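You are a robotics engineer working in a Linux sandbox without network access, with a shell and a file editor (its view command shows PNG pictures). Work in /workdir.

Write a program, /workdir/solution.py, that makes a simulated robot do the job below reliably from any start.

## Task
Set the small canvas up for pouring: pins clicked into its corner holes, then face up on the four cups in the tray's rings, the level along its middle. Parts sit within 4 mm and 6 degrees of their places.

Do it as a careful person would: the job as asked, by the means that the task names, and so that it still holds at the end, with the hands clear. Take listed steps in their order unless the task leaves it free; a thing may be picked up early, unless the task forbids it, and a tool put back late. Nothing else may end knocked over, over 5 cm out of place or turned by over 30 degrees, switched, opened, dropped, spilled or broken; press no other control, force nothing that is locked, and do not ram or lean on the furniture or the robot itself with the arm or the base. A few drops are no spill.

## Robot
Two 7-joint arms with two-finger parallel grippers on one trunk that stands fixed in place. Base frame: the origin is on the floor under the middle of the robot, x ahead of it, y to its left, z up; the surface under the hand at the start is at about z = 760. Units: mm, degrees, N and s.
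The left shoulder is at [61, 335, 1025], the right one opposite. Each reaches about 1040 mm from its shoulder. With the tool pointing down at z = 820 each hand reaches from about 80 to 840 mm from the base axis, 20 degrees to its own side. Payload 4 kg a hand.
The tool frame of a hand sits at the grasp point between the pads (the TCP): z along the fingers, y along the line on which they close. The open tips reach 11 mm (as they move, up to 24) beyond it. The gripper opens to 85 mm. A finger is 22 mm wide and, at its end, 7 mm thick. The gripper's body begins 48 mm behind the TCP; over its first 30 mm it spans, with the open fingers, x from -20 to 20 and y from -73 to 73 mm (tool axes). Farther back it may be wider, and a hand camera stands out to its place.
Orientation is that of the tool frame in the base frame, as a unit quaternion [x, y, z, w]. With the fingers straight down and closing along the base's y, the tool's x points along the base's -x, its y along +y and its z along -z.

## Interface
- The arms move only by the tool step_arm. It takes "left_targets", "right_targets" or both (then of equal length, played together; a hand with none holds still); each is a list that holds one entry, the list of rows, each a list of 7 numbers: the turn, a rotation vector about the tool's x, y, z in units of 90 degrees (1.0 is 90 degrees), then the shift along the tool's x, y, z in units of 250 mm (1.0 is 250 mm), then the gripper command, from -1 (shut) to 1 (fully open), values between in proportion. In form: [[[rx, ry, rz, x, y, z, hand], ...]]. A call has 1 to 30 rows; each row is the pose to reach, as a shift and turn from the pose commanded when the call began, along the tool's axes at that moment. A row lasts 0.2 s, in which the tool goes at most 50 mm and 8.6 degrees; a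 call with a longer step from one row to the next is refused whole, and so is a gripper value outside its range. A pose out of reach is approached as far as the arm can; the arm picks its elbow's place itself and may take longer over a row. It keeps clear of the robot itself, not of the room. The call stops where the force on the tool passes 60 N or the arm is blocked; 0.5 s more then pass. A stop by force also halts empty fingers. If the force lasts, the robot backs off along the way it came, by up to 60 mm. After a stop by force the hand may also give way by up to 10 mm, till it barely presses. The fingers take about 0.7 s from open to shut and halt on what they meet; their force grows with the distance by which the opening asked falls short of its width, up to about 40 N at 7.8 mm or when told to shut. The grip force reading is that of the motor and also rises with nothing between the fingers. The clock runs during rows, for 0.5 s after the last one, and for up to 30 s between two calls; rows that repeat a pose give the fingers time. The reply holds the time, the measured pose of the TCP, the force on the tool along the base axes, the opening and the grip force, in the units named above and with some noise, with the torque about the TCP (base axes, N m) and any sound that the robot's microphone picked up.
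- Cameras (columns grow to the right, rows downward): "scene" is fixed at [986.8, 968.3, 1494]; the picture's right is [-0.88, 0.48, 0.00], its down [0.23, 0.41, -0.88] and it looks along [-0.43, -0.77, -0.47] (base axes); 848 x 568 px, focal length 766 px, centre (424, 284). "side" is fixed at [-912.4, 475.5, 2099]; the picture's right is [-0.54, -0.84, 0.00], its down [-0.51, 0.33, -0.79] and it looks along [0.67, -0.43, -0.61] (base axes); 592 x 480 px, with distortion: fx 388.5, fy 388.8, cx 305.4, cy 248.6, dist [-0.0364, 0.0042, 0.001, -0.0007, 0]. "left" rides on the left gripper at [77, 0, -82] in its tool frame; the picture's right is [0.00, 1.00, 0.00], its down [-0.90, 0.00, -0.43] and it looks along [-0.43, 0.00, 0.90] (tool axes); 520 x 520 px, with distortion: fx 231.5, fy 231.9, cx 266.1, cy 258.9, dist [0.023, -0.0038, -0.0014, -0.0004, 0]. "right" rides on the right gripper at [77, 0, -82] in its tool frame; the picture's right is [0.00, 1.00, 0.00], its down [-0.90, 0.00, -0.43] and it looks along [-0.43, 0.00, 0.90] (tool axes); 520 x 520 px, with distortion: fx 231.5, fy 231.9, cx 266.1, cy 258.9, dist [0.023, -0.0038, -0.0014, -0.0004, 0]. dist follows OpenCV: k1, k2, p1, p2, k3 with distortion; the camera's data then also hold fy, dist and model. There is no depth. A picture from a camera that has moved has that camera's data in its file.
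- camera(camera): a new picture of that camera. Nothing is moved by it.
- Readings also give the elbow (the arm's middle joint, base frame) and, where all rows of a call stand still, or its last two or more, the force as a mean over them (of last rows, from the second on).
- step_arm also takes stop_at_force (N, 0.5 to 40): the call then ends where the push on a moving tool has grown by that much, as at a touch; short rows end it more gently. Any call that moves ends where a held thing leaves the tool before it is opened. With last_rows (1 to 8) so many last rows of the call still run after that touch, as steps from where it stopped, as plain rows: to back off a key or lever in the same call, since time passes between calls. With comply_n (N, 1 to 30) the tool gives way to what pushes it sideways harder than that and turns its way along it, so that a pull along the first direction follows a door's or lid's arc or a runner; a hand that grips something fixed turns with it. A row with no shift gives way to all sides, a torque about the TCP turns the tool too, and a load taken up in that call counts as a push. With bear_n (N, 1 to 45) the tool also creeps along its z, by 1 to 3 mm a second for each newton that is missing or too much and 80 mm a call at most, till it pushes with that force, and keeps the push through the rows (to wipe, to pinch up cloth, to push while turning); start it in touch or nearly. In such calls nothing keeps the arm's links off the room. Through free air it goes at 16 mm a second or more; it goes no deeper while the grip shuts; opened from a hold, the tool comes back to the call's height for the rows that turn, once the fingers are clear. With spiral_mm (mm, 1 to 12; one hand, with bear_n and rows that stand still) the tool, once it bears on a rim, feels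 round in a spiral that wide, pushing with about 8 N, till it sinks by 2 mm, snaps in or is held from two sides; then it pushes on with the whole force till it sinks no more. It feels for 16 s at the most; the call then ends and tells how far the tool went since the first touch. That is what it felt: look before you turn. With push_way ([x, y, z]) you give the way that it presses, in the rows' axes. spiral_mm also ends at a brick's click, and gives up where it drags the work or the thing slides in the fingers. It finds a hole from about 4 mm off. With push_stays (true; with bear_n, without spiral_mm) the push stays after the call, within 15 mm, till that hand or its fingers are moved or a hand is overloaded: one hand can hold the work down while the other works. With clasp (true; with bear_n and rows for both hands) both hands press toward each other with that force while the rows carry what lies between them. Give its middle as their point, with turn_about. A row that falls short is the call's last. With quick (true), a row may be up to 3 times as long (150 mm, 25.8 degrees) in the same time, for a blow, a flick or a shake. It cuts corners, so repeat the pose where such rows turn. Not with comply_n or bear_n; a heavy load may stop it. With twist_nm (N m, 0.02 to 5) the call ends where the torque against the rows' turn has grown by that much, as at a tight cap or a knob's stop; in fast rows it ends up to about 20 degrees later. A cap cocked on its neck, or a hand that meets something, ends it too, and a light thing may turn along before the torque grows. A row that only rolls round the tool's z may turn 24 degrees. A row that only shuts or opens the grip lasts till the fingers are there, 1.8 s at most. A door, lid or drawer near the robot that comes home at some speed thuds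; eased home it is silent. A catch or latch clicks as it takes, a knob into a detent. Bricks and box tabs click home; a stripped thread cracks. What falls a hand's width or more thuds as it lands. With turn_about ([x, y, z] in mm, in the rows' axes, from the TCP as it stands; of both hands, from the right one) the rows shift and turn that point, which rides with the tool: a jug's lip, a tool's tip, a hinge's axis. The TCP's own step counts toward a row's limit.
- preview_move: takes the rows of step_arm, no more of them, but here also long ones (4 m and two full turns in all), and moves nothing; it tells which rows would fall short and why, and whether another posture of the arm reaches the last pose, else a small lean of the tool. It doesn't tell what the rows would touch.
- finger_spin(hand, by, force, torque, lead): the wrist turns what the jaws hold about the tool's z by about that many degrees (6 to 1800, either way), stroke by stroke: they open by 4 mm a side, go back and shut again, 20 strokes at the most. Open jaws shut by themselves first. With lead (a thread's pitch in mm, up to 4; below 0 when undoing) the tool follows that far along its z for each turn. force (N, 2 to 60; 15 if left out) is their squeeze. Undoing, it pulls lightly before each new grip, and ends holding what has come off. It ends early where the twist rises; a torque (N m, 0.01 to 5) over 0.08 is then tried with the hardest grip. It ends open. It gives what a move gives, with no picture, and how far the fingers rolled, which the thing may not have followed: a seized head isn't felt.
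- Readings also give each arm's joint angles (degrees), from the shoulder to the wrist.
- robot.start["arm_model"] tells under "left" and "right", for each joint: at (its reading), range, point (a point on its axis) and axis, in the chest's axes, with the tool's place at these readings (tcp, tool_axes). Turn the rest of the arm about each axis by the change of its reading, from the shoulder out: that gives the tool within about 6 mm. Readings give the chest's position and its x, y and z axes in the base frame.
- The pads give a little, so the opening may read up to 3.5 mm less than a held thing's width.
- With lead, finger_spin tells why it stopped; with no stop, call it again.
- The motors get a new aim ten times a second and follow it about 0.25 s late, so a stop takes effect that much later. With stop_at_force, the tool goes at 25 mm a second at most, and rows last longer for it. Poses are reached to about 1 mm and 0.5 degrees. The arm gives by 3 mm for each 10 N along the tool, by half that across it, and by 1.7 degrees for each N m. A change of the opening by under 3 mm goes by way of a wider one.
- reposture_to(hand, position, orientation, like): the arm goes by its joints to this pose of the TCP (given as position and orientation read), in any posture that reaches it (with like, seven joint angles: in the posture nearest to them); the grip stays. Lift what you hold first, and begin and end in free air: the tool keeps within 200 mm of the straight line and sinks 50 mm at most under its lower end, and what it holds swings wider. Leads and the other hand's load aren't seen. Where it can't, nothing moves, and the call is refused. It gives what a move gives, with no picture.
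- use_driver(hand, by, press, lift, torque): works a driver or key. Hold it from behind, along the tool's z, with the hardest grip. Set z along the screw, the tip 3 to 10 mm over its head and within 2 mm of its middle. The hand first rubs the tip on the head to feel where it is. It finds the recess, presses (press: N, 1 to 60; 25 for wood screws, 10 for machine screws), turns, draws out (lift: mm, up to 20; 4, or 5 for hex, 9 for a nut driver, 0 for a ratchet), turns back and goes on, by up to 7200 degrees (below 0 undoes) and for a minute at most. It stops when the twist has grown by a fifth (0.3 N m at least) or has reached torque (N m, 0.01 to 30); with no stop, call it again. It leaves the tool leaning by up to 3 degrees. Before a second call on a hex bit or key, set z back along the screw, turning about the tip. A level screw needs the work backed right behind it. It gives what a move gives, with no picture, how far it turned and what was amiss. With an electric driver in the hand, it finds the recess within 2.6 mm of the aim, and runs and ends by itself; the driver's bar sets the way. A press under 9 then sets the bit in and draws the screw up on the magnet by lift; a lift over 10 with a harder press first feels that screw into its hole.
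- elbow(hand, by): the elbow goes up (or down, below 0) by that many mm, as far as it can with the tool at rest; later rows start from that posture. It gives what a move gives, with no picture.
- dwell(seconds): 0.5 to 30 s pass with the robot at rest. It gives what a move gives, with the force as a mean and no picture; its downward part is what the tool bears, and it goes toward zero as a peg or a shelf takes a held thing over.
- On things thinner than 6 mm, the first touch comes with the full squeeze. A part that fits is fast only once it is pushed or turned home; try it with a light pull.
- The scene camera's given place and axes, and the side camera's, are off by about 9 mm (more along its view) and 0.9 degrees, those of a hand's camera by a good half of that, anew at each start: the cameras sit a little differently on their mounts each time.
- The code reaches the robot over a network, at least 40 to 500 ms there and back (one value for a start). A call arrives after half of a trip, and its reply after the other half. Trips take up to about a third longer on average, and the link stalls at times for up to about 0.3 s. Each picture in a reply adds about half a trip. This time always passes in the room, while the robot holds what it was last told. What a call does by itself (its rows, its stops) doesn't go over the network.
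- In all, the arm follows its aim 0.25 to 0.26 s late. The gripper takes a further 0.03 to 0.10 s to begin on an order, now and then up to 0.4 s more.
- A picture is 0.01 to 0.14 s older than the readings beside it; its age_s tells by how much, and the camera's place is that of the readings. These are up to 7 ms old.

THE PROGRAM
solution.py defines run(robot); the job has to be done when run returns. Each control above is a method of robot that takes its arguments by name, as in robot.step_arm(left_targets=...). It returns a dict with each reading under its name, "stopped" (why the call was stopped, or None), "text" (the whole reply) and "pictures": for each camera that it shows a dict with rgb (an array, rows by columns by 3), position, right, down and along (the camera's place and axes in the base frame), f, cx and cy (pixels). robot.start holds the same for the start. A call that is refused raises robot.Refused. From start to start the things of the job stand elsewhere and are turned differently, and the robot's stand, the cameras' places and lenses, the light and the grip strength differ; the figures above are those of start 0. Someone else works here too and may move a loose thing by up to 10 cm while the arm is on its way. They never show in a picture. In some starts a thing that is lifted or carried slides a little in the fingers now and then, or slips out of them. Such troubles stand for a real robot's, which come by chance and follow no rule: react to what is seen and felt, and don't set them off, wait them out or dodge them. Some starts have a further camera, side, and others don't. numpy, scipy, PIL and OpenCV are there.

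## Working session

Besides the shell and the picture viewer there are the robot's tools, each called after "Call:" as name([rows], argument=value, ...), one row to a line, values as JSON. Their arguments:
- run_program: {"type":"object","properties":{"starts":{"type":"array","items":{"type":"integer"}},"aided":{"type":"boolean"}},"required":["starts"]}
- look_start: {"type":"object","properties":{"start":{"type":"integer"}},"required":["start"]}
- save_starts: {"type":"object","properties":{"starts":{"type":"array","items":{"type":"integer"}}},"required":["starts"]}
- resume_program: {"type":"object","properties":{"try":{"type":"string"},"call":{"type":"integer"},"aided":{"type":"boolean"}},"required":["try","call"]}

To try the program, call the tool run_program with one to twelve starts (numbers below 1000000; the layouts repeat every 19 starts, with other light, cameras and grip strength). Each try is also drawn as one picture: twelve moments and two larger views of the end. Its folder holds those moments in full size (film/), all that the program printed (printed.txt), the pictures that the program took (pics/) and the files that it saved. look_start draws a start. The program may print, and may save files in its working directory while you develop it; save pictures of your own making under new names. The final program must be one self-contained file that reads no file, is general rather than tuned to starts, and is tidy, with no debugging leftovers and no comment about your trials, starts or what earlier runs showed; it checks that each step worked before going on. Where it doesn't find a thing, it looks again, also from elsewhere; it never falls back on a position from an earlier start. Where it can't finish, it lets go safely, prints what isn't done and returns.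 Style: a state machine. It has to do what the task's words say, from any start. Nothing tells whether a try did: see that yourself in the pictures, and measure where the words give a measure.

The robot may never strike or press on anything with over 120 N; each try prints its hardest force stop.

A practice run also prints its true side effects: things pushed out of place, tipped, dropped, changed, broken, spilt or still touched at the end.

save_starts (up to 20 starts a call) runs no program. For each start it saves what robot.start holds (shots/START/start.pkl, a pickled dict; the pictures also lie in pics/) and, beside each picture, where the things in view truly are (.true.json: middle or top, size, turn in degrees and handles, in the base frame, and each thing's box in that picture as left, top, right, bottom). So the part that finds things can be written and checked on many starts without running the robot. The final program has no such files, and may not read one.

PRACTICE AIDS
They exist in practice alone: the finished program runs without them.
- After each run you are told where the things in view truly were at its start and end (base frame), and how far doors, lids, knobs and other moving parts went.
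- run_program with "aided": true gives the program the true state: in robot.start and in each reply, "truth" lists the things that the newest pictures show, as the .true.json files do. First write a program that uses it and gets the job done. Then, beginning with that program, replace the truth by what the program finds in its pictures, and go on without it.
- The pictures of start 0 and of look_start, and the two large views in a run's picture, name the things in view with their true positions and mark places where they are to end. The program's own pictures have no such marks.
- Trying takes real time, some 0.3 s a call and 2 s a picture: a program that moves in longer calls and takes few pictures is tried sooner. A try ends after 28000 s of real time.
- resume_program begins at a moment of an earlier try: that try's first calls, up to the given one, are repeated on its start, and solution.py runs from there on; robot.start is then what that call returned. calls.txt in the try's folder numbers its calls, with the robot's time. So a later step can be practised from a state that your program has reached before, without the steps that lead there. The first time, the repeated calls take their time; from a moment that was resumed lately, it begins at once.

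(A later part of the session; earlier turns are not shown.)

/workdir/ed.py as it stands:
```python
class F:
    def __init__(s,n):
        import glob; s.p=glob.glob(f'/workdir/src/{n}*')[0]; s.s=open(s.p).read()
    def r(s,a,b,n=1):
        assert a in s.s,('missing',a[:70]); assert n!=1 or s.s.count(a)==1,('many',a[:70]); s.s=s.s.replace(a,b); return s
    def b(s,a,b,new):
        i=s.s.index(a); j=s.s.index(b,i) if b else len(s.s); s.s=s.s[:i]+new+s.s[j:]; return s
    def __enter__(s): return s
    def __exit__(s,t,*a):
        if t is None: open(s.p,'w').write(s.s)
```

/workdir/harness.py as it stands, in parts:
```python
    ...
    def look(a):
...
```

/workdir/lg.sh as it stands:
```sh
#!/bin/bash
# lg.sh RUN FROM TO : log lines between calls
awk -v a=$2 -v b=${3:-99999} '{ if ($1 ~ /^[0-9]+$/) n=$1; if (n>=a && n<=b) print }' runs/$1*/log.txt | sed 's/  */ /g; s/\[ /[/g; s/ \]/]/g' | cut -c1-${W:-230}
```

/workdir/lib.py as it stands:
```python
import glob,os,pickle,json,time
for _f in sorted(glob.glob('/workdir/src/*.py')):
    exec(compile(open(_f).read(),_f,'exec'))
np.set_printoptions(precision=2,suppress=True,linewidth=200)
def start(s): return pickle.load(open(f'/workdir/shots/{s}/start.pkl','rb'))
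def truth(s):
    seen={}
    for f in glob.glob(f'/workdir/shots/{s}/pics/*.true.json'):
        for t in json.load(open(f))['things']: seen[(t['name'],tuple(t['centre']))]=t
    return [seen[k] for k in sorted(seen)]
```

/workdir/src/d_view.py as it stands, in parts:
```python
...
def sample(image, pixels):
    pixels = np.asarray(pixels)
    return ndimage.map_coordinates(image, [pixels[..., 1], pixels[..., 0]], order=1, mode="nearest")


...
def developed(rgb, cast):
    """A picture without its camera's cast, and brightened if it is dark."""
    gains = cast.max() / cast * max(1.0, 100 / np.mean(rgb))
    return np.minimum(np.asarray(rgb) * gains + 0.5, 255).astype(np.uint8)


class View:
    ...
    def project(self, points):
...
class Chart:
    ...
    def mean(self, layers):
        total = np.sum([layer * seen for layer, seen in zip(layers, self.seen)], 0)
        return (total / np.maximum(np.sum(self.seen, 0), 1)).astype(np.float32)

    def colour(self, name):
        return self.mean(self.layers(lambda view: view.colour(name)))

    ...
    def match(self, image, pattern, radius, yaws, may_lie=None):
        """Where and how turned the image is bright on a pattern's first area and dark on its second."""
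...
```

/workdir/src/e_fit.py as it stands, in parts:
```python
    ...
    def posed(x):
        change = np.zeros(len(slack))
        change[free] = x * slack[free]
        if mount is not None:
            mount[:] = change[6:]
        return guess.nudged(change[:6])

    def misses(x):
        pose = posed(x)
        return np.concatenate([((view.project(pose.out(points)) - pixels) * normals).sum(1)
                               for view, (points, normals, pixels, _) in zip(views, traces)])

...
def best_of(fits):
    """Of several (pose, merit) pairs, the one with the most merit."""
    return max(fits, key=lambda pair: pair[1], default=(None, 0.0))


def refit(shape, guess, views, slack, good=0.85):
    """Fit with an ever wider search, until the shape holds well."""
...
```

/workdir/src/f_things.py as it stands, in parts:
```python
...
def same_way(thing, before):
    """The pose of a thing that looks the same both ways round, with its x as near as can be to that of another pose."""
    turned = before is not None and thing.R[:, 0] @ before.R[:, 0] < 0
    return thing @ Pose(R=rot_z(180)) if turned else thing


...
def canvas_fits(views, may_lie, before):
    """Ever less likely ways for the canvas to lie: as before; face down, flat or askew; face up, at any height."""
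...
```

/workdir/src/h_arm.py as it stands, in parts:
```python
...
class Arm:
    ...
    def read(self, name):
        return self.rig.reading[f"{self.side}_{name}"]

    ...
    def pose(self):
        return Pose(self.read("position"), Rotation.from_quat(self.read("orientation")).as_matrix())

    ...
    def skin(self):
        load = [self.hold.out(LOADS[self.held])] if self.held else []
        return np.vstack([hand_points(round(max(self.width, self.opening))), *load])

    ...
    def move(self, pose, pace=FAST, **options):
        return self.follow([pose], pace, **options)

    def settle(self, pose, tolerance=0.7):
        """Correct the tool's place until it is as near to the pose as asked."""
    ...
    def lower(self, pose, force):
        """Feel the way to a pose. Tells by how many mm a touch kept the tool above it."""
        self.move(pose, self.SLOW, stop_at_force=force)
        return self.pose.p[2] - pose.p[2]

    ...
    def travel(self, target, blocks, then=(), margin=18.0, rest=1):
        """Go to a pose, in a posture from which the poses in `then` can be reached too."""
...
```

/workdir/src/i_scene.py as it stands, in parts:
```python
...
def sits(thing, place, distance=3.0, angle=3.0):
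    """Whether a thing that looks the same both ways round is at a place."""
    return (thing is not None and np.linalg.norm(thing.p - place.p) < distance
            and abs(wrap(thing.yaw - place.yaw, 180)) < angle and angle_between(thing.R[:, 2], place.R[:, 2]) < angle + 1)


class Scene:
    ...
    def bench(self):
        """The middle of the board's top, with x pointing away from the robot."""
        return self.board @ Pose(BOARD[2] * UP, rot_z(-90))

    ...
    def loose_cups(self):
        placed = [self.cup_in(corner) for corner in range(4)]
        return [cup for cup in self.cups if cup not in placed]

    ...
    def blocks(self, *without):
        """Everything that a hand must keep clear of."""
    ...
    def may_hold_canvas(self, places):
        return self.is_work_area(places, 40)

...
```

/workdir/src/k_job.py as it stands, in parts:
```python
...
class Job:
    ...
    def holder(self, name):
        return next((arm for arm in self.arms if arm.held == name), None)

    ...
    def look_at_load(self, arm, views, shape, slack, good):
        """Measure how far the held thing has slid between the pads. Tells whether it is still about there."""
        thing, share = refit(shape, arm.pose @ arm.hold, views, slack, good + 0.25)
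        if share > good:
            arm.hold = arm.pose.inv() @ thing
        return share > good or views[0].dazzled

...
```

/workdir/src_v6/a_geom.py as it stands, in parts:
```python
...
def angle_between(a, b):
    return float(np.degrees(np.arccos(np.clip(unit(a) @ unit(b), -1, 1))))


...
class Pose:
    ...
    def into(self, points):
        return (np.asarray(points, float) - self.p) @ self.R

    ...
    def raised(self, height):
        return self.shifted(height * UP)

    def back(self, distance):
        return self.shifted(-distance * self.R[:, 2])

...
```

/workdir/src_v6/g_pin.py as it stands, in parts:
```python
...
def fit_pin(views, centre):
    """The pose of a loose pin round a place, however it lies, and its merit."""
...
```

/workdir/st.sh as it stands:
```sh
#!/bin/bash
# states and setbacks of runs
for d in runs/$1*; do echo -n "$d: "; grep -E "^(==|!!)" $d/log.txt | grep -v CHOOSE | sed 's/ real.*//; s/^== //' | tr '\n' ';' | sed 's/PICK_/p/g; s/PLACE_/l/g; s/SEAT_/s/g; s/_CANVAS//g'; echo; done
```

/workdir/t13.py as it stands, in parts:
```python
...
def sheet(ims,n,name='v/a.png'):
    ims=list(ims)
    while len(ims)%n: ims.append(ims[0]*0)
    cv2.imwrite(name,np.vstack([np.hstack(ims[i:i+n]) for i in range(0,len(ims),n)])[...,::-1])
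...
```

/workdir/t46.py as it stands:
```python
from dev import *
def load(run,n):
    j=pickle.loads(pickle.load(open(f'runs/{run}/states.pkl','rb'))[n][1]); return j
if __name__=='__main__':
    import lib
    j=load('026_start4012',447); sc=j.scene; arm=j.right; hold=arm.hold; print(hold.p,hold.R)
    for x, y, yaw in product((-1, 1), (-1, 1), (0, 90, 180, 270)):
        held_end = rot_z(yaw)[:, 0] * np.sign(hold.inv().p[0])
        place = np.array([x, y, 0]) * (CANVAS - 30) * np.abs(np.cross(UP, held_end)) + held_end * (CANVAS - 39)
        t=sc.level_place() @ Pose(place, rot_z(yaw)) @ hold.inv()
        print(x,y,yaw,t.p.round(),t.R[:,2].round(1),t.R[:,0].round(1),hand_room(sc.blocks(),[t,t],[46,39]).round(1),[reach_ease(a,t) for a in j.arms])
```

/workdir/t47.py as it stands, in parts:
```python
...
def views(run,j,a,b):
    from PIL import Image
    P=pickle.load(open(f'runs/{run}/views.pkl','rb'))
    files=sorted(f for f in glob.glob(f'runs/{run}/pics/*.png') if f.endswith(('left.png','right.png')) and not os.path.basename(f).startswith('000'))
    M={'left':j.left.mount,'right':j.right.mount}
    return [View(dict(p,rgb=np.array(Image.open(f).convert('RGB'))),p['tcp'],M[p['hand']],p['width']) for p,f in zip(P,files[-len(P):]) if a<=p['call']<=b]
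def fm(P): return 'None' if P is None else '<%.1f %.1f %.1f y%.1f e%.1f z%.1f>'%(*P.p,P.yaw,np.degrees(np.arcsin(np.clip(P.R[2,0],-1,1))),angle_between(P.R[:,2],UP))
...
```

View /workdir/v/a.png

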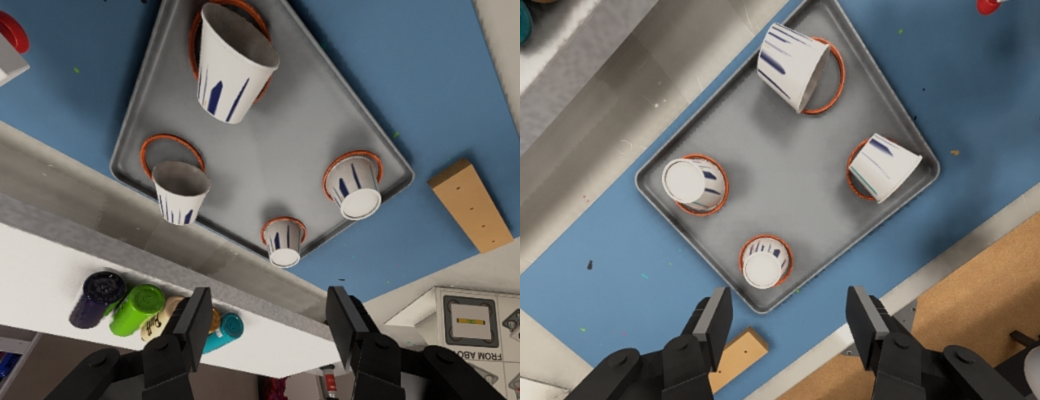

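```bash
cd /workdir && rm -rf src_v7 && cp -r src src_v7 && cat > e1.py <<'E'
from ed import F
with F('h') as f:
    f.r('''        """Correct the tool's place until it is as near to the pose as asked."""
        for attempt in range(6):
            distance, angle = self.pose.gap(pose)
            if distance <= tolerance + 0.1 * attempt and angle <= 0.6 + 0.1 * attempt:
                return
            self.move(pose, self.SLOW)
''','''        """Correct the tool's place until it is as near to the pose as asked, but don't press on."""
        for attempt in range(6):
            distance, angle = self.pose.gap(pose)
            if distance <= tolerance + 0.1 * attempt and angle <= 0.6 + 0.1 * attempt or np.linalg.norm(self.force) > 7:
                break
            self.move(pose, self.SLOW)
''')
with F('k') as f:
    f.r('''        arm.move(home.raised(11), Arm.SLOW)
        arm.settle(home.raised(10))
''','''        if arm.lower(home.raised(11), force + 1.5) < 3:
            arm.settle(home.raised(10))
''')
    f.r('''        thing, share = refit(shape, arm.pose @ arm.hold, views, slack, good + 0.25)
        if share > good:
''','''        fits = []
        for slide in (0, 7, 14, 21, 28):
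            fits.append(refit(shape, arm.pose.back(-slide) @ arm.hold, views, slack, good + 0.25))
            if fits[-1][1] >= good + 0.25:
                break
        thing, share = best_of(fits)
        if share > good:
''')
    f.r('''        blocks = self.scene.blocks(self.scene.canvas)
        for yaw in (0, 180):
''','''        blocks = self.scene.blocks(self.scene.canvas, *self.scene.loose_cups())
        for yaw in (0, 180):
''')
    f.r('''        arm.travel(home.raised(25), scene.blocks(), then=[home], rest=2)
        view, place = arm.look(), home @ arm.hold
        self.look_at_load(arm, [view], level_shape, [3, 0.3, 2, 0.3, 3, 0.3], 0.4)
''','''        arm.travel(home.raised(36), scene.blocks(), then=[home], margin=32, rest=2)
        view, place = arm.look(), home @ arm.hold
        self.look_at_load(arm, [view], level_shape, [3, 0.3, 2, 0.3, 3, 0.3], 0.4)
''')
E
python e1.py && cat > t62.py <<'E'
from t47 import *
import lib,sys
# look_at_load over all slides for recorded looks
import re
def calls(run,tag):
    return [int(l.split()[0]) for l in open(f'runs/{run}/log.txt') if re.match(r'\d+ camera',l) and l.strip().endswith(tag)]
run='038_start100011'; j=load(run,403); V=views(run,j,406,406); arm=j.right; v=V[0]
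for slide in (0,7,14,21,28):
    g=v.tool.back(-slide)@arm.hold
    p,s=refit(level_shape,g,V,[3,0.3,2,0.3,3,0.3],0.65); print(slide,fm(p),round(s,2))
ims=[v.rgb[:420].copy()]
for run,n in (('038_start100020',None),('038_start100025',None)):
    S=pickle.load(open(f'runs/{run}/states.pkl','rb')); n=[k for k,(t,b) in S.items() if t=='LAY_LEVEL'][0]; j=load(run,n); c=calls(run,'LAY_LEVEL')[0]
    V=views(run,j,c,c); arm=j.holder('level'); v=V[0]; ims.append(v.rgb[:420].copy())
    for slide in (0,7,14,21,28):
        g=v.tool.back(-slide)@arm.hold
        p,s=refit(level_shape,g,V,[3,0.3,2,0.3,3,0.3],0.65); print(run,slide,fm(p),round(s,2))
sheet([np.hstack(ims[:2])],1)
E
timeout 300 python t62.py
```

```text
0 <669.9 -50.4 903.9 y90.4 e0.2 z0.2> 0.13
7 <669.4 -49.6 896.0 y90.1 e1.7 z1.7> 0.47
14 <669.8 -48.5 887.3 y90.4 e4.5 z4.5> 1.0
21 <669.8 -50.5 882.2 y90.4 e1.1 z1.1> 0.87
28 <669.7 -50.1 877.6 y90.4 e-2.7 z2.7> 1.0
038_start100020 0 <669.1 -0.8 902.8 y-89.8 e-2.8 z2.8> 1.0
038_start100020 7 <669.1 -1.8 898.6 y-89.8 e1.1 z1.2> 1.0
038_start100020 14 <669.0 -2.9 893.5 y-89.7 e4.8 z4.8> 0.71
038_start100020 21 <669.2 -0.2 883.2 y-89.6 e-0.5 z0.5> 0.24
038_start100020 28 <669.0 -0.1 876.5 y-89.7 e0.3 z0.4> 0.24
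038_start100025 0 <620.2 -1.9 904.5 y89.8 e0.1 z0.2> 1.0
038_start100025 7 <620.2 -0.8 899.8 y89.8 e4.0 z4.1> 0.93
038_start100025 14 <620.4 -2.4 891.4 y89.6 e2.7 z2.7> 0.52
038_start100025 21 <620.2 -3.7 883.7 y89.8 e1.7 z1.7> 0.11
038_start100025 28 <620.1 -4.6 876.4 y89.8 e1.5 z1.5> 0.11
```

View /workdir/v/a.png

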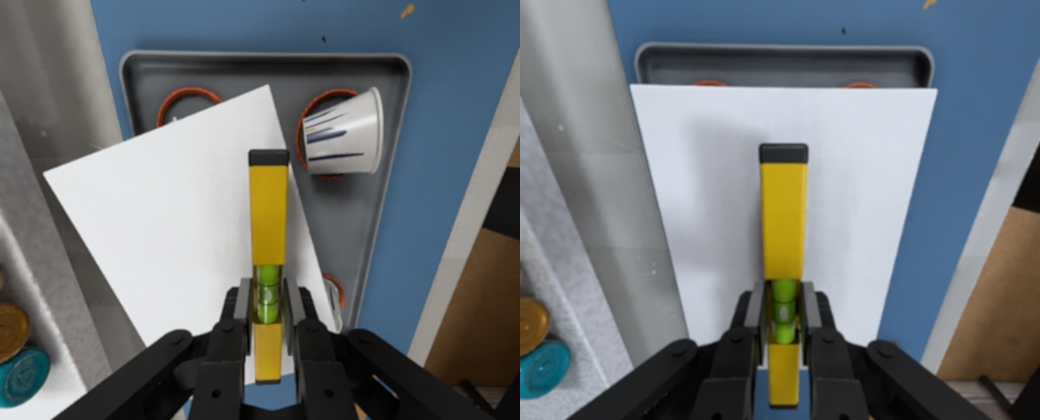

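```bash
cd /workdir && cat > t62.py <<'E'
from t47 import *
import lib,sys,re
def calls(run,tag):
    L=open(f'runs/{run}/log.txt').read().split('\n')
    for i,l in enumerate(L):
        if re.match(r'\d+ camera',l) and l.strip().endswith(tag):
            m=re.search(r'err\(own axes\) \[(.*?)\] true yaw/tilt (\S+) (\S+)',L[i+1])
            if m: yield int(l.split()[0]),np.array(m.group(1).split(),float),float(m.group(3))
for d in sorted(glob.glob('runs/038*'))+glob.glob('runs/021_start1'):
    run=d.split('/')[1]; S=pickle.load(open(f'runs/{run}/states.pkl','rb'))
    for c,err,tilt in calls(run,'LAY_LEVEL'):
        n=max(k for k,(t,b) in S.items() if t=='LAY_LEVEL' and k<c)
        try: j=load(run,n)
        except Exception as e: print(run,e); continue
        V=views(run,j,c,c); arm=j.holder('level'); v=V[0]; P=v.tool@arm.hold; out=f'{run[9:]:7s} true {err} {tilt:.0f} '
        for slack in ([3,0.3,2,0.3,3,0.3],[2,0.3,8,0.3,1,0.3],[1,0.3,10,0.3,1,0.3]):
            fits=[]
            for slide in (0,7,14,21,28):
                fits.append(refit(level_shape,v.tool.back(-slide)@arm.hold,V,slack,0.65))
                if fits[-1][1]>=0.65: break
            p,s=best_of(fits); out+=' | %s e%.1f %.2f'%(np.round(P.into(p.p)-err,1)[[0,2]],angle_between(p.R[:,2],UP),s)
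        print(out)
E
timeout 500 python t62.py
```

```text
100010  true [ 1.12  0.4  -0.32] 0  | [-1.1  0.4] e0.2 0.84 | [-1.1  0.6] e0.1 0.83 | [-1.1  0.6] e0.1 0.83
100011  true [  0.39  -0.09 -22.86] 2  | [1.5 6.3] e4.5 1.00 | [0.6 1.1] e0.4 1.00 | [0.6 0.6] e0.1 1.00
100012  true [ 1.02  0.44 -0.28] 0  | [-1.   0.8] e0.5 0.79 | [-1.   1.4] e0.3 0.79 | [-1.   1.4] e0.3 0.79
100014  true [0.95 0.26 0.6 ] 1  | [-0.3  0.1] e1.6 1.00 | [-0.8  1.6] e0.2 1.00 | [-0.8  1.6] e0.1 1.00
100015  true [ 1.01  0.53 -0.22] 1  | [-1.   0.1] e0.3 0.66 | [-1.   0.1] e0.3 0.66 | [-1.   0.1] e0.3 0.66
100016  true [ 0.57  0.06 -0.71] 0  | [-0.5  1.2] e0.7 0.86 | [-0.6  1.9] e0.1 0.86 | [-0.6  1.9] e0.1 0.86
100020  true [ 0.49 -0.08 -4.45] 1  | [-1.1  2.8] e2.8 1.00 | [-0.5  0.1] e0.3 1.00 | [-0.5  0.1] e0.3 1.00
100025  true [ 0.89  0.11 -1.03] 1  | [-0.9  1.5] e0.2 1.00 | [-1.   1.7] e0.1 1.00 | [-1.   1.7] e0.1 1.00
100032  true [ 0.51  0.4  -0.3 ] 1  | [-0.8  0.1] e0.4 1.00 | [-0.7 -0.1] e0.3 1.00 | [-0.7 -0.1] e0.3 1.00
100051  true [-0.11 -0.08 -0.19] 1  | [0.1 0.7] e1.4 0.86 | [0.1 1.9] e0.3 0.86 | [0.1 1.9] e0.3 0.86
5003    true [-0.45 -0.29 -0.4 ] 1  | [0.4 1. ] e0.7 0.85 | [0.4 1.5] e0.2 0.85 | [0.4 1.6] e0.2 0.85
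1       true [ 2.01 -0.1   8.  ] 0  | [ 0.5 -4.6] e5.3 0.79 | [-1.7  1.4] e0.2 1.00 | [-1.8  1.5] e0.1 1.00
```

```bash
cd /workdir && cat > e1.py <<'E'
from ed import F
with F('h') as f:
    f.r('''    def skin(self):
        load = [self.hold.out(LOADS[self.held])] if self.held else []
''','''    def skin(self, slide=0.0):
        """Points on the hand and its load, also as it would hang after sliding that far out of the fingers."""
        load = [self.hold.out(LOADS[self.held]) + [0, 0, by] for by in {0.0, slide}] if self.held else []
''')
    f.r('''np.array([self.skin() @ R.T for R in axes])''','''np.array([self.skin(0.0 if self.held == "pin" else 18.0) @ R.T for R in axes])''')
with F('k') as f:
    f.r('''then=[home], margin=32, rest=2)''','''then=[home], rest=2)''')
    f.r('''level_shape, [3, 0.3, 2, 0.3, 3, 0.3], 0.4)''','''level_shape, [2, 0.3, 8, 0.3, 1, 0.3], 0.4)''')
E
python e1.py; grep -E "^!!|fit tray_shape" runs/038_start100007/log.txt | head -12 | cut -c1-170;  grep -h -E "fit tray_shape" runs/038_start5003/log.txt | head -2| cut -c1-170; for r in runs/038*; do grep -h -E "fit tray_shape" $r/log.txt | head -2| awk '{printf "%s ",$NF}'; done; echo; W=200 ./lg.sh 038_start100015 335 420 | grep -v " step \| camera " | head -50
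```

```text
   > fit tray_shape from <615.0 -90.0 776.0 y90.0 e0.0 z0.0> [<610.7 -82.7 776.0 y90.3 e0.0 z0.0> 0.97]
   > fit tray_shape from <610.7 -82.7 776.0 y90.3 e0.0 z0.0> [<610.5 -82.5 775.6 y90.4 e0.0 z0.0> 0.77]
!! SURVEY: the right camera's pictures of the tray don't agree
   > fit tray_shape from <610.0 -82.5 776.0 y90.0 e0.0 z0.0> [<610.7 -82.7 776.2 y90.6 e0.0 z0.0> 0.96]
   > fit tray_shape from <610.7 -82.7 776.2 y90.6 e0.0 z0.0> [<610.4 -82.5 775.9 y90.6 e0.0 z0.0> 0.75]
!! SURVEY: the right camera's pictures of the tray don't agree
   > fit tray_shape from <610.0 -82.5 776.0 y90.0 e0.0 z0.0> [<610.7 -82.8 776.1 y90.7 e0.0 z0.0> 0.97]
   > fit tray_shape from <610.7 -82.8 776.1 y90.7 e0.0 z0.0> [<610.5 -82.6 775.7 y90.5 e0.0 z0.0> 0.77]
!! SURVEY: the right camera's pictures of the tray don't agree
   > fit tray_shape from <610.0 -82.5 776.0 y90.0 e0.0 z0.0> [<610.7 -82.7 775.9 y90.2 e0.0 z0.0> 0.96]
   > fit tray_shape from <610.7 -82.7 775.9 y90.2 e0.0 z0.0> [<610.4 -82.5 775.6 y90.3 e0.0 z0.0> 0.77]
!! SURVEY: the right camera's pictures of the tray don't agree
   > fit tray_shape from <607.5 -5.0 776.0 y90.0 e0.0 z0.0> [<605.4 -2.7 775.6 y89.6 e0.0 z0.0> 0.84]
   > fit tray_shape from <605.4 -2.7 775.6 y89.6 e0.0 z0.0> [<605.8 -2.8 776.0 y89.6 e0.0 z0.0> 0.99]
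0.97] 0.77] 0.96] 0.97] 1.00] 1.00] 0.99] 0.99] 0.96] 0.99] 0.95] 0.94] 1.00] 1.00] 0.99] 1.00] 1.00] 0.99] 1.00] 1.00] 0.96] 0.99] 0.84] 0.99] 
 > find_canvas None
!! SURVEY: the canvas isn't in sight
== 348 RECOVER real 976
== 350 SURVEY real 984
 > find_canvas None
!! SURVEY: the canvas isn't in sight
== 368 RECOVER real 1041
== 370 SURVEY real 1048
 > find_canvas None
!! SURVEY: the canvas isn't in sight
== 388 RECOVER real 1088
== 390 SURVEY real 1097
 > find_canvas <778.6 348.2 776.7 y79.3 e-0.2 z0.3>
 > find_cork <585.0 310.3 776.0 y89.9 e0.0 z0.0>
 > find_level [<522.6 -156.3 783.6 y73.0 e0.2 z0.2> 1.55]
 > find_tray <720.0 50.0 776.0 y90.0 e0.0 z0.0>
 > fit tray_shape from <720.0 50.0 776.0 y90.0 e0.0 z0.0> [<719.3 49.6 776.0 y90.0 e0.0 z0.0> 0.92]
 > find_cups [<729.9 -296.1 793.5 y0.0 e0.3 z0.5> <650.8 -198.2 793.1 y0.0 e0.0 z0.3> <533.5 56.1 792.3 y-0.0 e0.6 z0.7> <848.4 -154.2 793.1 y0.0 e0.5 z0.8>]
 > fit from <821.7 253.0 800.7 y-180.0 e-90.0 z90.0> [<821.6 252.7 799.6 y84.0 e-88.9 z90.1> 0.66]
 > fit from <703.7 275.3 801.1 y-180.0 e-90.0 z90.0> [<703.6 275.2 798.9 y17.5 e-89.0 z91.0> 0.98]
 > fit from <853.4 421.0 800.2 y-180.0 e-90.0 z90.0> [<854.1 421.1 799.3 y-155.9 e-88.4 z88.5> 0.87]
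 > fit from <735.5 443.3 800.6 y-180.0 e-90.0 z90.0> [<735.8 443.1 799.2 y44.1 e-89.2 z90.6> 1.08]
 > find_pins []
== 408 CHOOSE real 1170
== 408 PICK_CUP real 1170
 > fit_cup [<848.7 -154.2 794.5 y-0.0 e-0.3 z0.4> 0.95]
 > fit cup_shape from <848.7 -154.2 794.5 y-0.0 e-0.3 z0.4> [<848.9 -154.3 794.6 y-0.0 e-0.2 z0.2> 0.97]
== 420 PLACE_CUP real 1197
```

```bash
cd /workdir && ./st.sh 038_start100015; cat > t63.py <<'E'
from t47 import *
run='038_start100015'; S=pickle.load(open(f'runs/{run}/states.pkl','rb')); n=max(k for k,(t,b) in S.items() if t=='SURVEY' and k<348); print(n)
j=load(run,n); V=views(run,j,n,348); print(len(V),fm(j.scene.canvas),j.scene.may_hold_canvas(j.scene.canvas.p), j.scene.bench.into(j.scene.canvas.p))
for p,s in canvas_fits(V,j.scene.may_hold_canvas,j.scene.canvas): print(fm(p),round(s,2),j.scene.may_hold_canvas(p.p))
for v in V: print(fm(v.tool),round(fit(canvas_back_shape,j.scene.canvas,[v],[3,3,1,1,1,2],(3,2))[1],2))
sheet([v.rgb[:400] for v in V[:4]],2)
E
timeout 300 python t63.py
```

```text
runs/038_start100015: 0 SURVEY;50 pPIN;71 sPIN;!! sPIN: the left arm stopped in row 19 (left hand): the held thing left the tool; the commanded pose is now the measured one;72 RECOVER;76 SURVEY;104 pPIN;123 sPIN;140 pPIN;153 TURN_PIN;159 pPIN;180 sPIN;197 pPIN;212 TURN_PIN;218 pPIN;237 sPIN;247 PRESS_PIN;263 pPIN;280 TURN_PIN;286 pPIN;306 sPIN;318 pCUP;!! pCUP: the cup has moved;326 RECOVER;329 SURVEY;!! SURVEY: the canvas isn't in sight;348 RECOVER;350 SURVEY;!! SURVEY: the canvas isn't in sight;368 RECOVER;370 SURVEY;!! SURVEY: the canvas isn't in sight;388 RECOVER;390 SURVEY;408 pCUP;420 lCUP;431 pCUP;446 lCUP;459 pCUP;474 lCUP;487 pCUP;499 lCUP;511 LIFT;530 PASS;543 LAY;556 CHECK;564 pLEVEL;577 LAY_LEVEL;587 CHECK;596 FINISH;!! The canvas is set up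 for pouring.;END 598;
329
8 <779.2 349.3 777.0 y79.1 e0.1 z0.1> True [ 96.17 299.41   9.02]
<778.6 348.3 775.7 y79.2 e0.2 z0.2> 0.46 True
<778.3 348.0 776.6 y79.3 e0.1 z0.1> 0.53 True
<778.7 348.3 775.4 y79.2 e0.3 z0.3> 0.57 True
<699.4 48.5 805.5 y-4.7 e11.4 z15.4> 0.2 True
<749.0 119.5 859.5 y87.9 e3.0 z175.3> 0.14 True
<725.7 136.9 843.2 y-0.7 e-1.1 z177.9> 0.33 True
<700.4 133.2 839.8 y-1.6 e-4.3 z173.5> 0.34 True
<481.4 347.1 1060.6 y-0.1 e4.9 z175.1> 0.72
<632.5 343.7 1058.3 y-0.2 e8.1 z171.9> 0.71
<633.7 92.9 1061.2 y-0.1 e7.8 z172.2> 0.49
<481.2 96.1 1059.6 y0.3 e5.0 z175.0> 0.28
<482.8 -414.1 1060.2 y0.0 e5.0 z175.0> 0.0
<632.1 -414.5 1059.0 y0.0 e7.7 z172.3> 0.0
<631.6 -166.4 1060.7 y0.0 e8.3 z171.7> 0.0
<482.8 -164.7 1059.3 y0.0 e5.3 z174.7> 0.0
```

View /workdir/v/a.png

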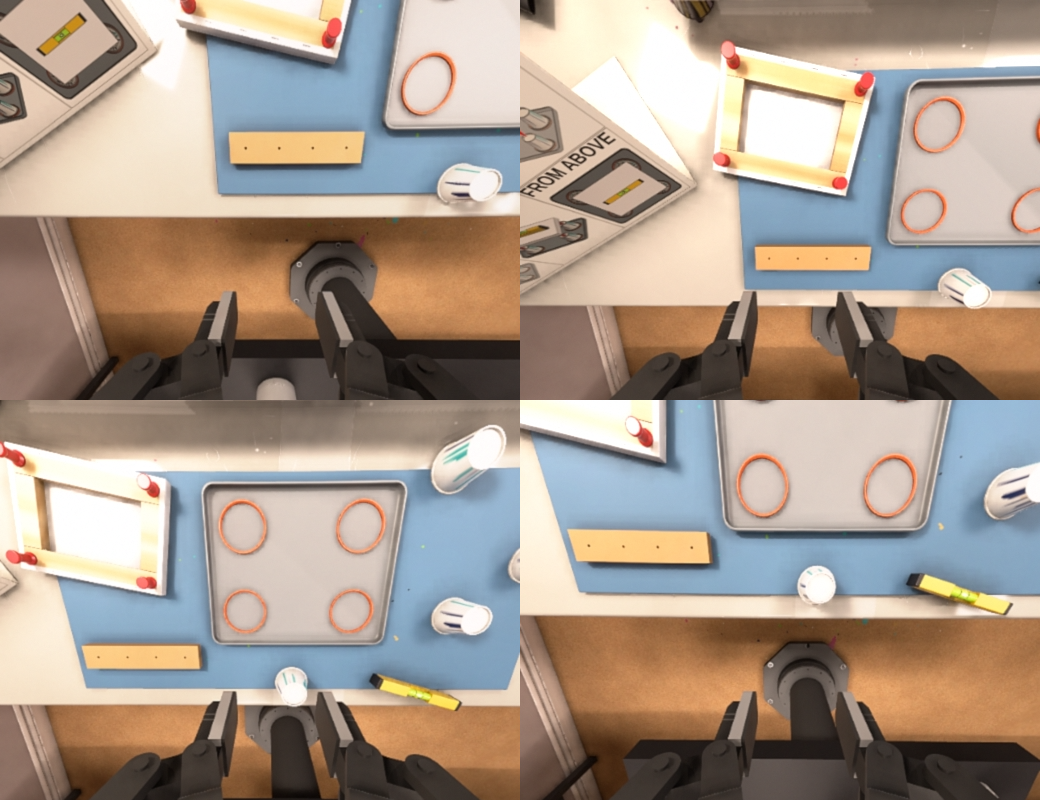

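```bash
cd /workdir && cat > t64.py <<'E'
import glob,re,collections,sys
D=collections.defaultdict(list)
for f in sorted(sum((glob.glob(f'runs/{p}*/log.txt') for p in sys.argv[1:]),[])):
    st=''
    for l in open(f):
        if l.startswith('=='): st=l.split()[2] if len(l.split())>2 else ''
        m=re.match(r'\s+> (\w+) (\S*) .* (-?[\d.]+)\]$',l.rstrip())
        if m and st!='SURVEY' and 'None' not in l: D[(st,m.group(1),m.group(2) if m.group(2)!='from' and not m.group(2).startswith('[') else '')].append((float(m.group(3)),f.split('/')[1][9:]))
for k,v in sorted(D.items()):
    v.sort(); print(*k,len(v),'med %.2f'%v[len(v)//2][0],'low:',' '.join('%.2f(%s)'%x for x in v[:5]))
E
python t64.py 038
```

```text
CHECK find_level  20 med 1.57 low: 0.21(100020) 0.34(100016) 0.47(100015) 0.61(5003) 0.65(100051)
CHECK refit canvas_face_shape 21 med 0.96 low: 0.91(100025) 0.91(100025) 0.91(100051) 0.91(5003) 0.92(100014)
LAY_CANVAS refit canvas_face_shape 12 med 0.92 low: 0.87(100015) 0.87(100025) 0.88(100012) 0.88(5003) 0.91(100051)
LAY_LEVEL refit level_shape 11 med 0.86 low: 0.13(100011) 0.68(100015) 0.80(100012) 0.85(100010) 0.85(5003)
LIFT_CANVAS fit canvas_back_shape 10 med 0.75 low: 0.68(100010) 0.72(100015) 0.73(100011) 0.74(100032) 0.75(100016)
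LIFT_CANVAS fit cup_shape 48 med 0.93 low: 0.68(100020) 0.77(100015) 0.80(100014) 0.81(100020) 0.84(100014)
LIFT_CANVAS refit canvas_back_shape 12 med 0.73 low: 0.60(5003) 0.72(100010) 0.73(100011) 0.73(100014) 0.73(100015)
LIFT_CANVAS refit tray_shape 12 med 0.70 low: 0.68(100025) 0.68(100051) 0.69(100014) 0.69(5003) 0.70(100015)
PASS_CANVAS refit canvas_back_shape 11 med 0.79 low: 0.65(100025) 0.76(100012) 0.77(100010) 0.77(100016) 0.77(5003)
PICK_CUP fit cup_shape 45 med 0.93 low: 0.00(100015) 0.72(100014) 0.76(5003) 0.77(100015) 0.78(100025)
PICK_CUP fit_cup  46 med 0.93 low: 0.37(100010) 0.64(100015) 0.67(100015) 0.75(100010) 0.79(100020)
PICK_LEVEL find_level  14 med 1.56 low: 0.85(100015) 1.03(100010) 1.38(100014) 1.39(100051) 1.52(100020)
PICK_LEVEL fit level_shape 14 med 0.60 low: 0.00(100012) 0.45(100051) 0.50(100016) 0.53(100011) 0.54(100014)
PICK_PIN fit  56 med 0.79 low: 0.07(100020) 0.54(100020) 0.59(100014) 0.59(100020) 0.66(100011)
PICK_PIN refit canvas_back_shape 48 med 0.88 low: 0.54(5003) 0.67(5003) 0.72(5003) 0.74(5003) 0.78(100051)
PLACE_CUP fit_cup  44 med 0.92 low: 0.82(100010) 0.82(100020) 0.82(100020) 0.82(100020) 0.83(100011)
PLACE_CUP refit cup_shape 44 med 0.82 low: 0.57(100020) 0.61(100012) 0.61(100014) 0.65(100016) 0.67(100012)
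PLACE_CUP refit tray_shape 44 med 0.61 low: 0.43(100015) 0.50(100014) 0.51(100010) 0.53(100014) 0.54(100016)
PRESS_PIN fit  6 med 1.42 low: 1.22(100011) 1.29(100010) 1.40(100011) 1.42(100015) 1.44(100020)
PRESS_PIN refit canvas_back_shape 6 med 0.80 low: 0.78(100020) 0.79(100010) 0.79(100015) 0.80(100011) 0.92(100011)
REGRIP_CANVAS refit canvas_face_shape 1 med 0.96 low: 0.96(100011)
SEAT_PIN fit <lambda> 44 med 0.96 low: 0.36(5003) 0.36(5003) 0.77(100011) 0.77(5003) 0.80(100016)
SEAT_PIN refit held_pin_shape 44 med 1.00 low: 0.68(100015) 0.72(100020) 0.83(100020) 0.88(100010) 0.90(5003)
TURN_PIN refit held_pin_shape 22 med 0.90 low: 0.00(100025) 0.52(100051) 0.68(100015) 0.69(100051) 0.70(100032)
```

```bash
cd /workdir && ./st.sh 038_start5003; W=170 ./lg.sh 038_start5003 140 148 | grep -v " step "; W=170 ./lg.sh 038_start5003 176 185 | grep -v " step ";  W=170 ./lg.sh 038_start5003 268 279 | grep -v " step "; cat src/g_pin.py
```

```text
runs/038_start5003: 0 SURVEY;59 pPIN;76 sPIN;88 pPIN;108 sPIN;119 pPIN;135 TURN_PIN;141 pPIN;!! pPIN: the pin is no longer where it was seen;147 RECOVER;150 SURVEY;178 pPIN;!! pPIN: the pin is no longer where it was seen;184 RECOVER;187 SURVEY;224 pPIN;239 sPIN;250 pPIN;263 TURN_PIN;268 pPIN;!! pPIN: the canvas is no longer where it was seen;278 RECOVER;281 SURVEY;309 pPIN;326 sPIN;336 pCUP;350 lCUP;360 pCUP;372 lCUP;383 pCUP;395 lCUP;409 pCUP;420 lCUP;433 LIFT;450 PASS;464 LAY;474 CHECK;482 pLEVEL;496 LAY_LEVEL;503 CHECK;509 FINISH;!! The canvas is set up for pouring.;END 511;
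== 141 CHOOSE real 417
== 141 PICK_PIN real 417
143 camera left #38 PICK_PIN
145 camera left #39 PICK_PIN
147 camera left #40 PICK_PIN
 > find_pins []
!! PICK_PIN: the pin is no longer where it was seen
== 147 RECOVER real 432
177 camera right #52 SURVEY
 > find_canvas <682.3 237.9 776.6 y175.1 e-0.2 z0.2>
 > find_cork <472.4 258.1 776.0 y89.6 e0.0 z0.0>
 > find_level [<419.7 -147.9 784.1 y96.3 e-0.1 z0.1> 1.62]
 > find_tray <605.0 -2.5 776.0 y90.0 e0.0 z0.0>
 > fit tray_shape from <605.0 -2.5 776.0 y90.0 e0.0 z0.0> [<605.8 -2.7 776.0 y89.6 e0.0 z0.0> 0.96]
 > find_cups [<663.3 -216.2 793.4 y0.0 e-0.0 z0.1> <489.0 -322.7 793.2 y0.0 e0.3 z0.3> <445.3 -0.5 793.0 y0.0 e-0.2 z0.2> <680.3 -420.4 786.0 y0.0 e0.6 z0.8>]
 > fit from <772.6 290.4 800.9 y-180.0 e-90.0 z90.0> [<772.4 290.4 799.9 y90.4 e-89.6 z90.0> 1.13]
 > fit from <762.3 170.8 800.9 y-180.0 e-90.0 z90.0> [<762.7 171.1 800.0 y-135.3 e-89.3 z89.5> 1.12]
 > fit from <602.2 305.0 800.3 y-180.0 e-90.0 z90.0> [<602.2 305.0 800.3 y-180.0 e-90.0 z90.0> 0.00]
 > fit from <591.9 185.5 800.3 y-180.0 e-90.0 z90.0> [<591.9 185.5 800.3 y-180.0 e-90.0 z90.0> 0.00]
 > find_pins [<509.0 213.3 776.7 y-80.1 e0.9 z0.9> <533.6 338.0 776.7 y135.3 e0.9 z0.9>]
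== 178 CHOOSE real 521
== 178 PICK_PIN real 521
180 camera left #53 PICK_PIN
182 camera left #54 PICK_PIN
184 camera left #55 PICK_PIN
 > find_pins []
!! PICK_PIN: the pin is no longer where it was seen
== 184 RECOVER real 553
== 268 CHOOSE real 734
== 268 PICK_PIN real 734
270 camera left #78 PICK_PIN
272 camera left #79 PICK_PIN
274 camera left #80 PICK_PIN
 > find_pins [<608.4 17.1 780.6 y-88.6 e0.9 z0.9>]
276 camera left #81 PICK_PIN
278 camera left #82 PICK_PIN
 > refit canvas_back_shape from <682.1 237.5 776.7 y175.1 e-0.3 z0.3> [<680.0 237.1 776.5 y175.1 e-0.3 z0.3> 0.54]
!! PICK_PIN: the canvas is no longer where it was seen
== 278 RECOVER real 753
# ---------------------------------------------------------------- pins

# A pin's head is three convex pieces, each given as (place along the axis, radius) in mm.
# A pin's x runs from the knob to the needle, and its frame sits in the middle of the head.
PIN_PIECES = [np.array(piece) for piece in (
    [(-13.1, 7.5), (-11.9, 8.2), (-9.7, 8.2), (-5.8, 5.7)],
    [(-6.8, 5.7), (8.8, 5.9)],
    [(7.9, 5.9), (11.2, 8.7), (12.8, 8.8)])]
PIN_HALF, PIN_TIP, PIN_RADIUS = 13.0, 25.0, 8.65
FAN = heading(np.arange(0, 360, 10.0))[:, :2]


def miss_round(origins, rays, centre, axis, pieces):
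    """By how many mm each line of sight passes a solid of revolution (below 0: it goes through)."""
    offset = origins - centre
    cos = rays @ axis
    along = unit(axis - cos[:, None] * rays)
    u, v = (offset * along).sum(1), (offset * np.cross(rays, along)).sum(1)
    sin = np.sqrt(np.maximum(1 - cos ** 2, 0))[:, None]
    reach = u[:, None] * FAN[:, 0] + v[:, None] * FAN[:, 1]
    lengthwise, crosswise = sin * FAN[:, 0], np.hypot(cos[:, None] * FAN[:, 0], FAN[:, 1])
    return np.min([(reach - np.max([s * lengthwise + r * crosswise for s, r in piece], 0)).max(1)
                   for piece in pieces], 0)


def pin_pose(centre, axis):
    """A pin's frame, with its y level."""
    axis = unit(axis)
    return Pose(centre, rot_z(azimuth(axis)) @ rot_y(-np.degrees(np.arcsin(axis[2]))))


class PinOutlines:
    """The outlines of red things round a place, gathered from several pictures."""

    def __init__(self, views, centre, radius=24.0):
        self.views, parts = [], [np.zeros((0, 7))]
        for view in views:
            eye = view.eye
            pixel_size = np.linalg.norm(centre - eye.p) / view.focal[0]
            rays = view.rays(view.red_outline)
            rays = rays[np.linalg.norm(np.cross(rays, centre - eye.p), axis=1) < radius]
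            if len(rays) > 12:
                self.views.append(view)
                parts.append(np.c_[0 * rays + eye.p, rays, np.full(len(rays), pixel_size)])
        self.origins, self.rays, self.pixel_sizes = np.split(np.vstack(parts), [3, 6], 1)

    def misses(self, pose):
        return miss_round(self.origins, self.rays, pose.p, pose.R[:, 0], PIN_PIECES) / self.pixel_sizes[:, 0]

    def fit(self, guess, slack, scales=(2.0, 0.5)):
        """The best pose near the guess, and how much of a pin's outline and colour is there (0 to about 1)."""
        if not self.views:
            return guess, 0.0
        spread, x = np.array(slack, float), np.zeros(6)
        for scale in scales:
            x = robust_solve(lambda x: self.misses(guess.nudged(x * spread)), x, scale, 6)
        pose = guess.nudged(x * spread)
        body = pose.out(grid([-10, -5, 0, 5, 10], [0], [0]))
        red = np.median([sample(view.colour("red"), view.project(body)).mean() for view in self.views])
        matched = np.exp(-(self.misses(pose) / 0.6) ** 2) @ self.pixel_sizes[:, 0]
        whole = sum(52 + 30 * np.linalg.norm(np.cross(unit(pose.p - view.eye.p), pose.R[:, 0])) for view in self.views)
        return pose, float(matched / whole * min(1.0, red / 0.8))


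def held_pin_shape(eye):
    """A pin between the fingers. Seen from behind, its knob is red and its flange lies in shadow;
    seen from the side, only its two ends are lit."""
    def rim(place, radius):
        return circle(place * UP, radius, 40) @ rot_y(90).T

    if eye[0] > -0.7 * np.linalg.norm(eye):
        ends = [rim(-12.9, 7.8), rim(12.6, 8.8)]
        return [("red", np.hstack([end[:, (end[0] @ (eye * [0, 1, 1]) * (end[0, :, 0] - eye[0]) * end[0, :, 0] > 0)]
                                   for end in ends]))]
    flange = rim(12.0, 8.8)
    at_knob = flange[0] + (eye - flange[0]) * 22.5 / (12.0 - eye[0])
    return [("red", rim(-11.3, 8.2)), ("dark", flange[:, np.hypot(*at_knob[:, 1:].T) > 9.0])]


def needle_evidence(pose, view):
    """How much a thin line stands out where the needle would be."""
    across = unit(np.cross(pose.R[:, 0], pose.p - view.eye.p))
    needle = pose.out(grid(np.arange(16.0, 23.5), [0], [0]))
    values = sample(view.planes[1], view.project(needle[:, None] + np.arange(-3.5, 3.6, 0.5)[:, None] * across))
    left, middle, right = values[:, :-8], values[:, 4:-4], values[:, 8:]
    ridge = np.abs(middle - (left + right) / 2) - np.abs(left - right) / 2
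    return float(np.maximum(ridge.max(1), 0).mean())


def fit_pin(views, centre):
    """The pose of a loose pin round a place, however it lies, and its merit."""
    outlines = PinOutlines(views, centre)
    axes = [*heading(np.arange(0, 180, 45.0)), UP]
    rough, _ = best_of(outlines.fit(pin_pose(centre, axis), [6, 6, 6, 0, 20, 30], [2.0]) for axis in axes)
    fits = [outlines.fit(pin_pose(rough.p, way * rough.R[:, 0]), [3, 3, 3, 0, 10, 10], (1.0, 0.5)) for way in (1, -1)]
    pose, merit = max(fits, key=lambda pair: pair[1] + 0.004 * sum(
        needle_evidence(pair[0], view) / len(outlines.views) for view in outlines.views))
    for support in (TABLE_Z, BOARD_Z, FLOOR_Z):
        if abs(pose.p[2] - PIN_RADIUS - support) < 2 and abs(pose.R[2, 0]) < 0.08:
            flat = pin_pose([*pose.p[:2], support + PIN_RADIUS], heading(pose.yaw) + 0.015 * UP)
            pose = outlines.fit(flat, [2, 2, 0, 0, 0, 5], [0.5])[0]
    return pin_pose(pose.p, pose.R[:, 0]), merit


def find_pins(views, may_lie, **area):
    """The pins that lie low over the table, at the places that `may_lie` allows."""
    chart = Chart(views, BOARD_Z + 7, **area)
    red, pins = chart.colour("red") * may_lie(chart.places), []
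    for _ in range(9):
        spots = chart.peaks(cv2.GaussianBlur(red, (0, 0), 2.0), 0.4)
        if len(spots) == 0:
            break
        pin, merit = fit_pin(views, spots[0])
        red[np.linalg.norm(chart.places - spots[0], axis=-1) < 12] = 0
        if merit > 0.4 and pin.p[2] < BOARD_Z + 45 and all(pin.gap(other)[0] > 12 for other in pins):
            pins.append(pin)
            red[pin_block(pin).distance(chart.places) < 4] = 0
    return pins


def pin_in_hole(views, hole):
    """The pose of the pin that stands in that hole, however deep; None if there is none."""
    start = pin_pose(hole + (PIN_HALF + 2) * UP, -UP)
    pin, merit = PinOutlines(views, start.p).fit(start, [5, 1.5, 1.5, 0, 6, 6], (2.0, 1.0, 0.5))
    foot = pin.p + (hole[2] - pin.p[2]) / pin.R[2, 0] * pin.R[:, 0]
    return pin if merit > 0.35 and np.linalg.norm(foot - hole) < 4 else None


def pin_block(pin):
    axis = pin.R[:, 0]
    return Block(pin.p, pin.yaw, [8 * np.hypot(*axis[:2]), 0], pin.p[2] + PIN_RADIUS + 9 * abs(axis[2]), PIN_RADIUS + 1)
```

```bash
cd /workdir && cat > t65.py <<'E'
from t47 import *
run='038_start5003'; ims=[]
for n,b in((141,147),(178,184)):
    j=load(run,n); V=views(run,j,n,b)
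    for v in V: v.rgb=developed(v.rgb,j.left.cast)
    print([fm(p) for p in j.scene.pins])
    for p in j.scene.pins:
        px=V[0].project(p.p[None])[0]
        if np.linalg.norm(px-[266,160])<70:
            print(fm(p),[fm(x) if isinstance(x,Pose) else round(x,2) for x in fit_pin(V,p.p)])
            for v in V:
                u=v.project(p.p[None])[0].astype(int); c=v.rgb[u[1]-35:u[1]+35,u[0]-35:u[0]+35]; m=v.colour('red')[u[1]-35:u[1]+35,u[0]-35:u[0]+35]
                ims.append(np.vstack([cv2.resize(c,(175,175),interpolation=0),cv2.resize((np.dstack([m]*3)*255).astype(np.uint8),(175,175),interpolation=0)]))
                print(v.rgb[u[1],u[0]])
sheet(ims,6)
E
timeout 300 python t65.py
```

```text
['<508.8 213.3 776.6 y-79.7 e0.9 z0.9>', '<533.1 337.2 777.2 y135.0 e0.0 z0.0>']
<533.1 337.2 777.2 y135.0 e0.0 z0.0> ['<533.3 337.6 776.7 y135.5 e0.9 z0.9>', 0.31]
[237 154 156]
[245 126 128]
[255 252 253]
['<509.0 213.3 776.7 y-80.1 e0.9 z0.9>', '<533.6 338.0 776.7 y135.3 e0.9 z0.9>']
<533.6 338.0 776.7 y135.3 e0.9 z0.9> ['<533.2 337.6 776.7 y135.7 e0.9 z0.9>', 0.39]
[255 251 254]
[255 147 148]
[255 253 255]
```

View /workdir/v/a.png

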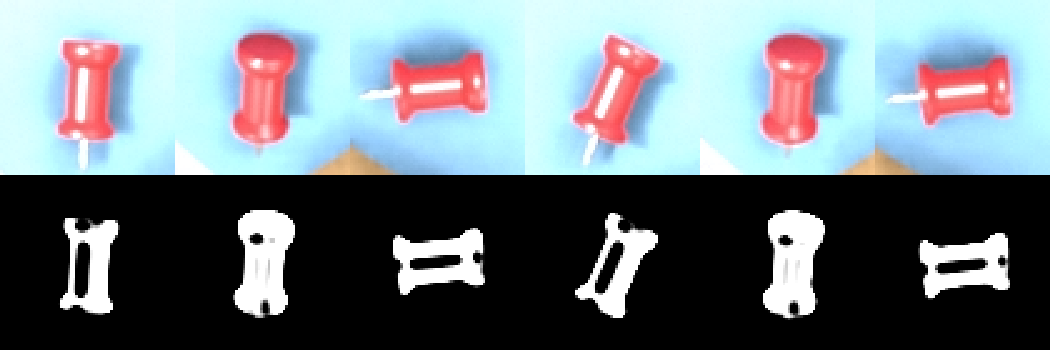

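```bash
cd /workdir && cat > e1.py <<'E'
from ed import F
with F('d') as f:
    f.r('''    @cached_property
    def red_outline(self):''','''    @cached_property
    def red_bodies(self):
        """Red things, with the highlights on them filled in."""
        return ndimage.grey_closing(self.colour("red"), 7)

    @cached_property
    def red_outline(self):''')
with F('g') as f:
    f.r('''sample(view.colour("red"), view.project(body))''','''sample(view.red_bodies, view.project(body))''')
with F('e') as f:
    f.r('''    return posed(x), float(np.mean((np.abs(misses(x)) < 0.9) * weights))
''','''    expected = 0.8 if all(view.dazzled for view in views) else 1.0
    return posed(x), float(np.mean((np.abs(misses(x)) < 0.9) * weights)) / expected
''')
with F('f') as f:
    f.r('''    return same_way(pose, before) if share > 0.52 else None
''','''    as_before = before is not None and sits(pose, before)
    return same_way(pose, before) if share > (0.4 if as_before else 0.52) else None
''')
E
python e1.py; timeout 300 python t65.py | grep "^<"; W=190 ./lg.sh 038_start100010 150 165; W=190 ./lg.sh 038_start100010 0 2000 | grep -B1 -A3 "fit_cup.*0.37"
```

```text
<533.1 337.2 777.2 y135.0 e0.0 z0.0> ['<533.3 337.6 776.7 y135.5 e0.9 z0.9>', 0.62]
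<533.6 338.0 776.7 y135.3 e0.9 z0.9> ['<533.2 337.6 776.7 y135.7 e0.9 z0.9>', 0.61]
150 step l 4 t328 [720.9 302.7 832.] yaw0 z1 F [-3.1 5.5 25.6] w 0.1 32.8 [2 59 -2 50 2 70 -3] {'heard': 'snap'}
151 step l 3 t330 [715.7 297.4 855.8] yaw0 z0 F [-0.8 -0.7 -0.2] w 0.1 32.8 [2 58 -2 48 2 74 -4] 
== 151 CHOOSE real 460
== 151 PICK_PIN real 460
152 step l 14 t337 [509.8 241.6 879.1] yaw0 z0 F [0.4 0. -0.9] w 0.1 33.8 [9 31 -3 98 2 51 -13] 
153 camera left #43 PICK_PIN
154 step l 13 t340 [562.3 233.7 895.2] yaw40 z25 F [0. 0.2 0.] w 0.1 33.5 [2 49 1 65 -17 86 -37] 
155 camera left #44 PICK_PIN
156 step l 15 t344 [569.3 231.1 895.1] yaw100 z25 F [0. 0.3 -0.5] w 0.1 33.2 [2 35 10 94 -38 56 -72] 
157 camera left #45 PICK_PIN
 > find_pins [<568.7 240.3 776.6 y-107.8 e0.9 z0.9>]
158 step l 17 t352 [574.5 243.1 867.1] yaw-10 z22 F [-0.2 0. -0.8] w 24.9 0.0 [-12 42 -15 86 -15 56 20] 
159 step l 17 t356 [580.3 254.3 843.4] yaw-108 z21 F [-0.2 0.5 0.2] w 24.9 0.1 [-23 52 -38 80 10 61 98] 
160 camera left #46 PICK_PIN
 > fit from <568.7 240.3 776.6 y-107.8 e0.9 z0.9> [<569.1 240.8 776.6 y-107.9 e0.4 z0.4> 0.84]
161 step l 5 t358 [579.1 254.3 812.1] yaw-108 z21 F [-0.5 -1. 0.7] w 24.9 0.2 [-23 55 -37 81 11 57 98] 
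162 step l 3 t360 [578.4 255.1 802.1] yaw-107 z21 F [-0.9 -0.5 0.8] w 25.1 0.3 [-23 55 -37 82 11 56 99] 3 : as much as was asked 
!! PICK_PIN: the fingers don't get round the pin
== 162 RECOVER real 499
163 step l 3 t361 [578.7 255. 802.6] yaw-107 z21 F [0.6 -0.4 1.2] w 39.0 0.0 [-23 55 -37 82 11 56 99] 
164 step l 3 t362 [578.3 255.1 852.9] yaw-108 z21 F [0.2 0.1 0.] w 39.1 0.0 [-23 51 -38 80 10 62 98] 
165 step r 3 t364 [400.2 -408.9 1060.7] yaw-0 z0 F [-0.3 0. 0.2] w 85.4 0.1 [15 6 32 98 -3 77 17] 
== 165 SURVEY real 502
238 camera right #68 PICK_CUP
 > fit_cup [<723.6 -182.7 766.6 y-51.3 e-54.3 z125.5> 0.37]
!! PICK_CUP: the cup is no longer where it was seen
== 238 RECOVER real 741
239 step l 3 t531 [399.7 410.8 1060.5] yaw-0 z0 F [0.1 0.1 0.1] w 44.2 0.0 [-21 6 -8 97 1 76 13] 
```

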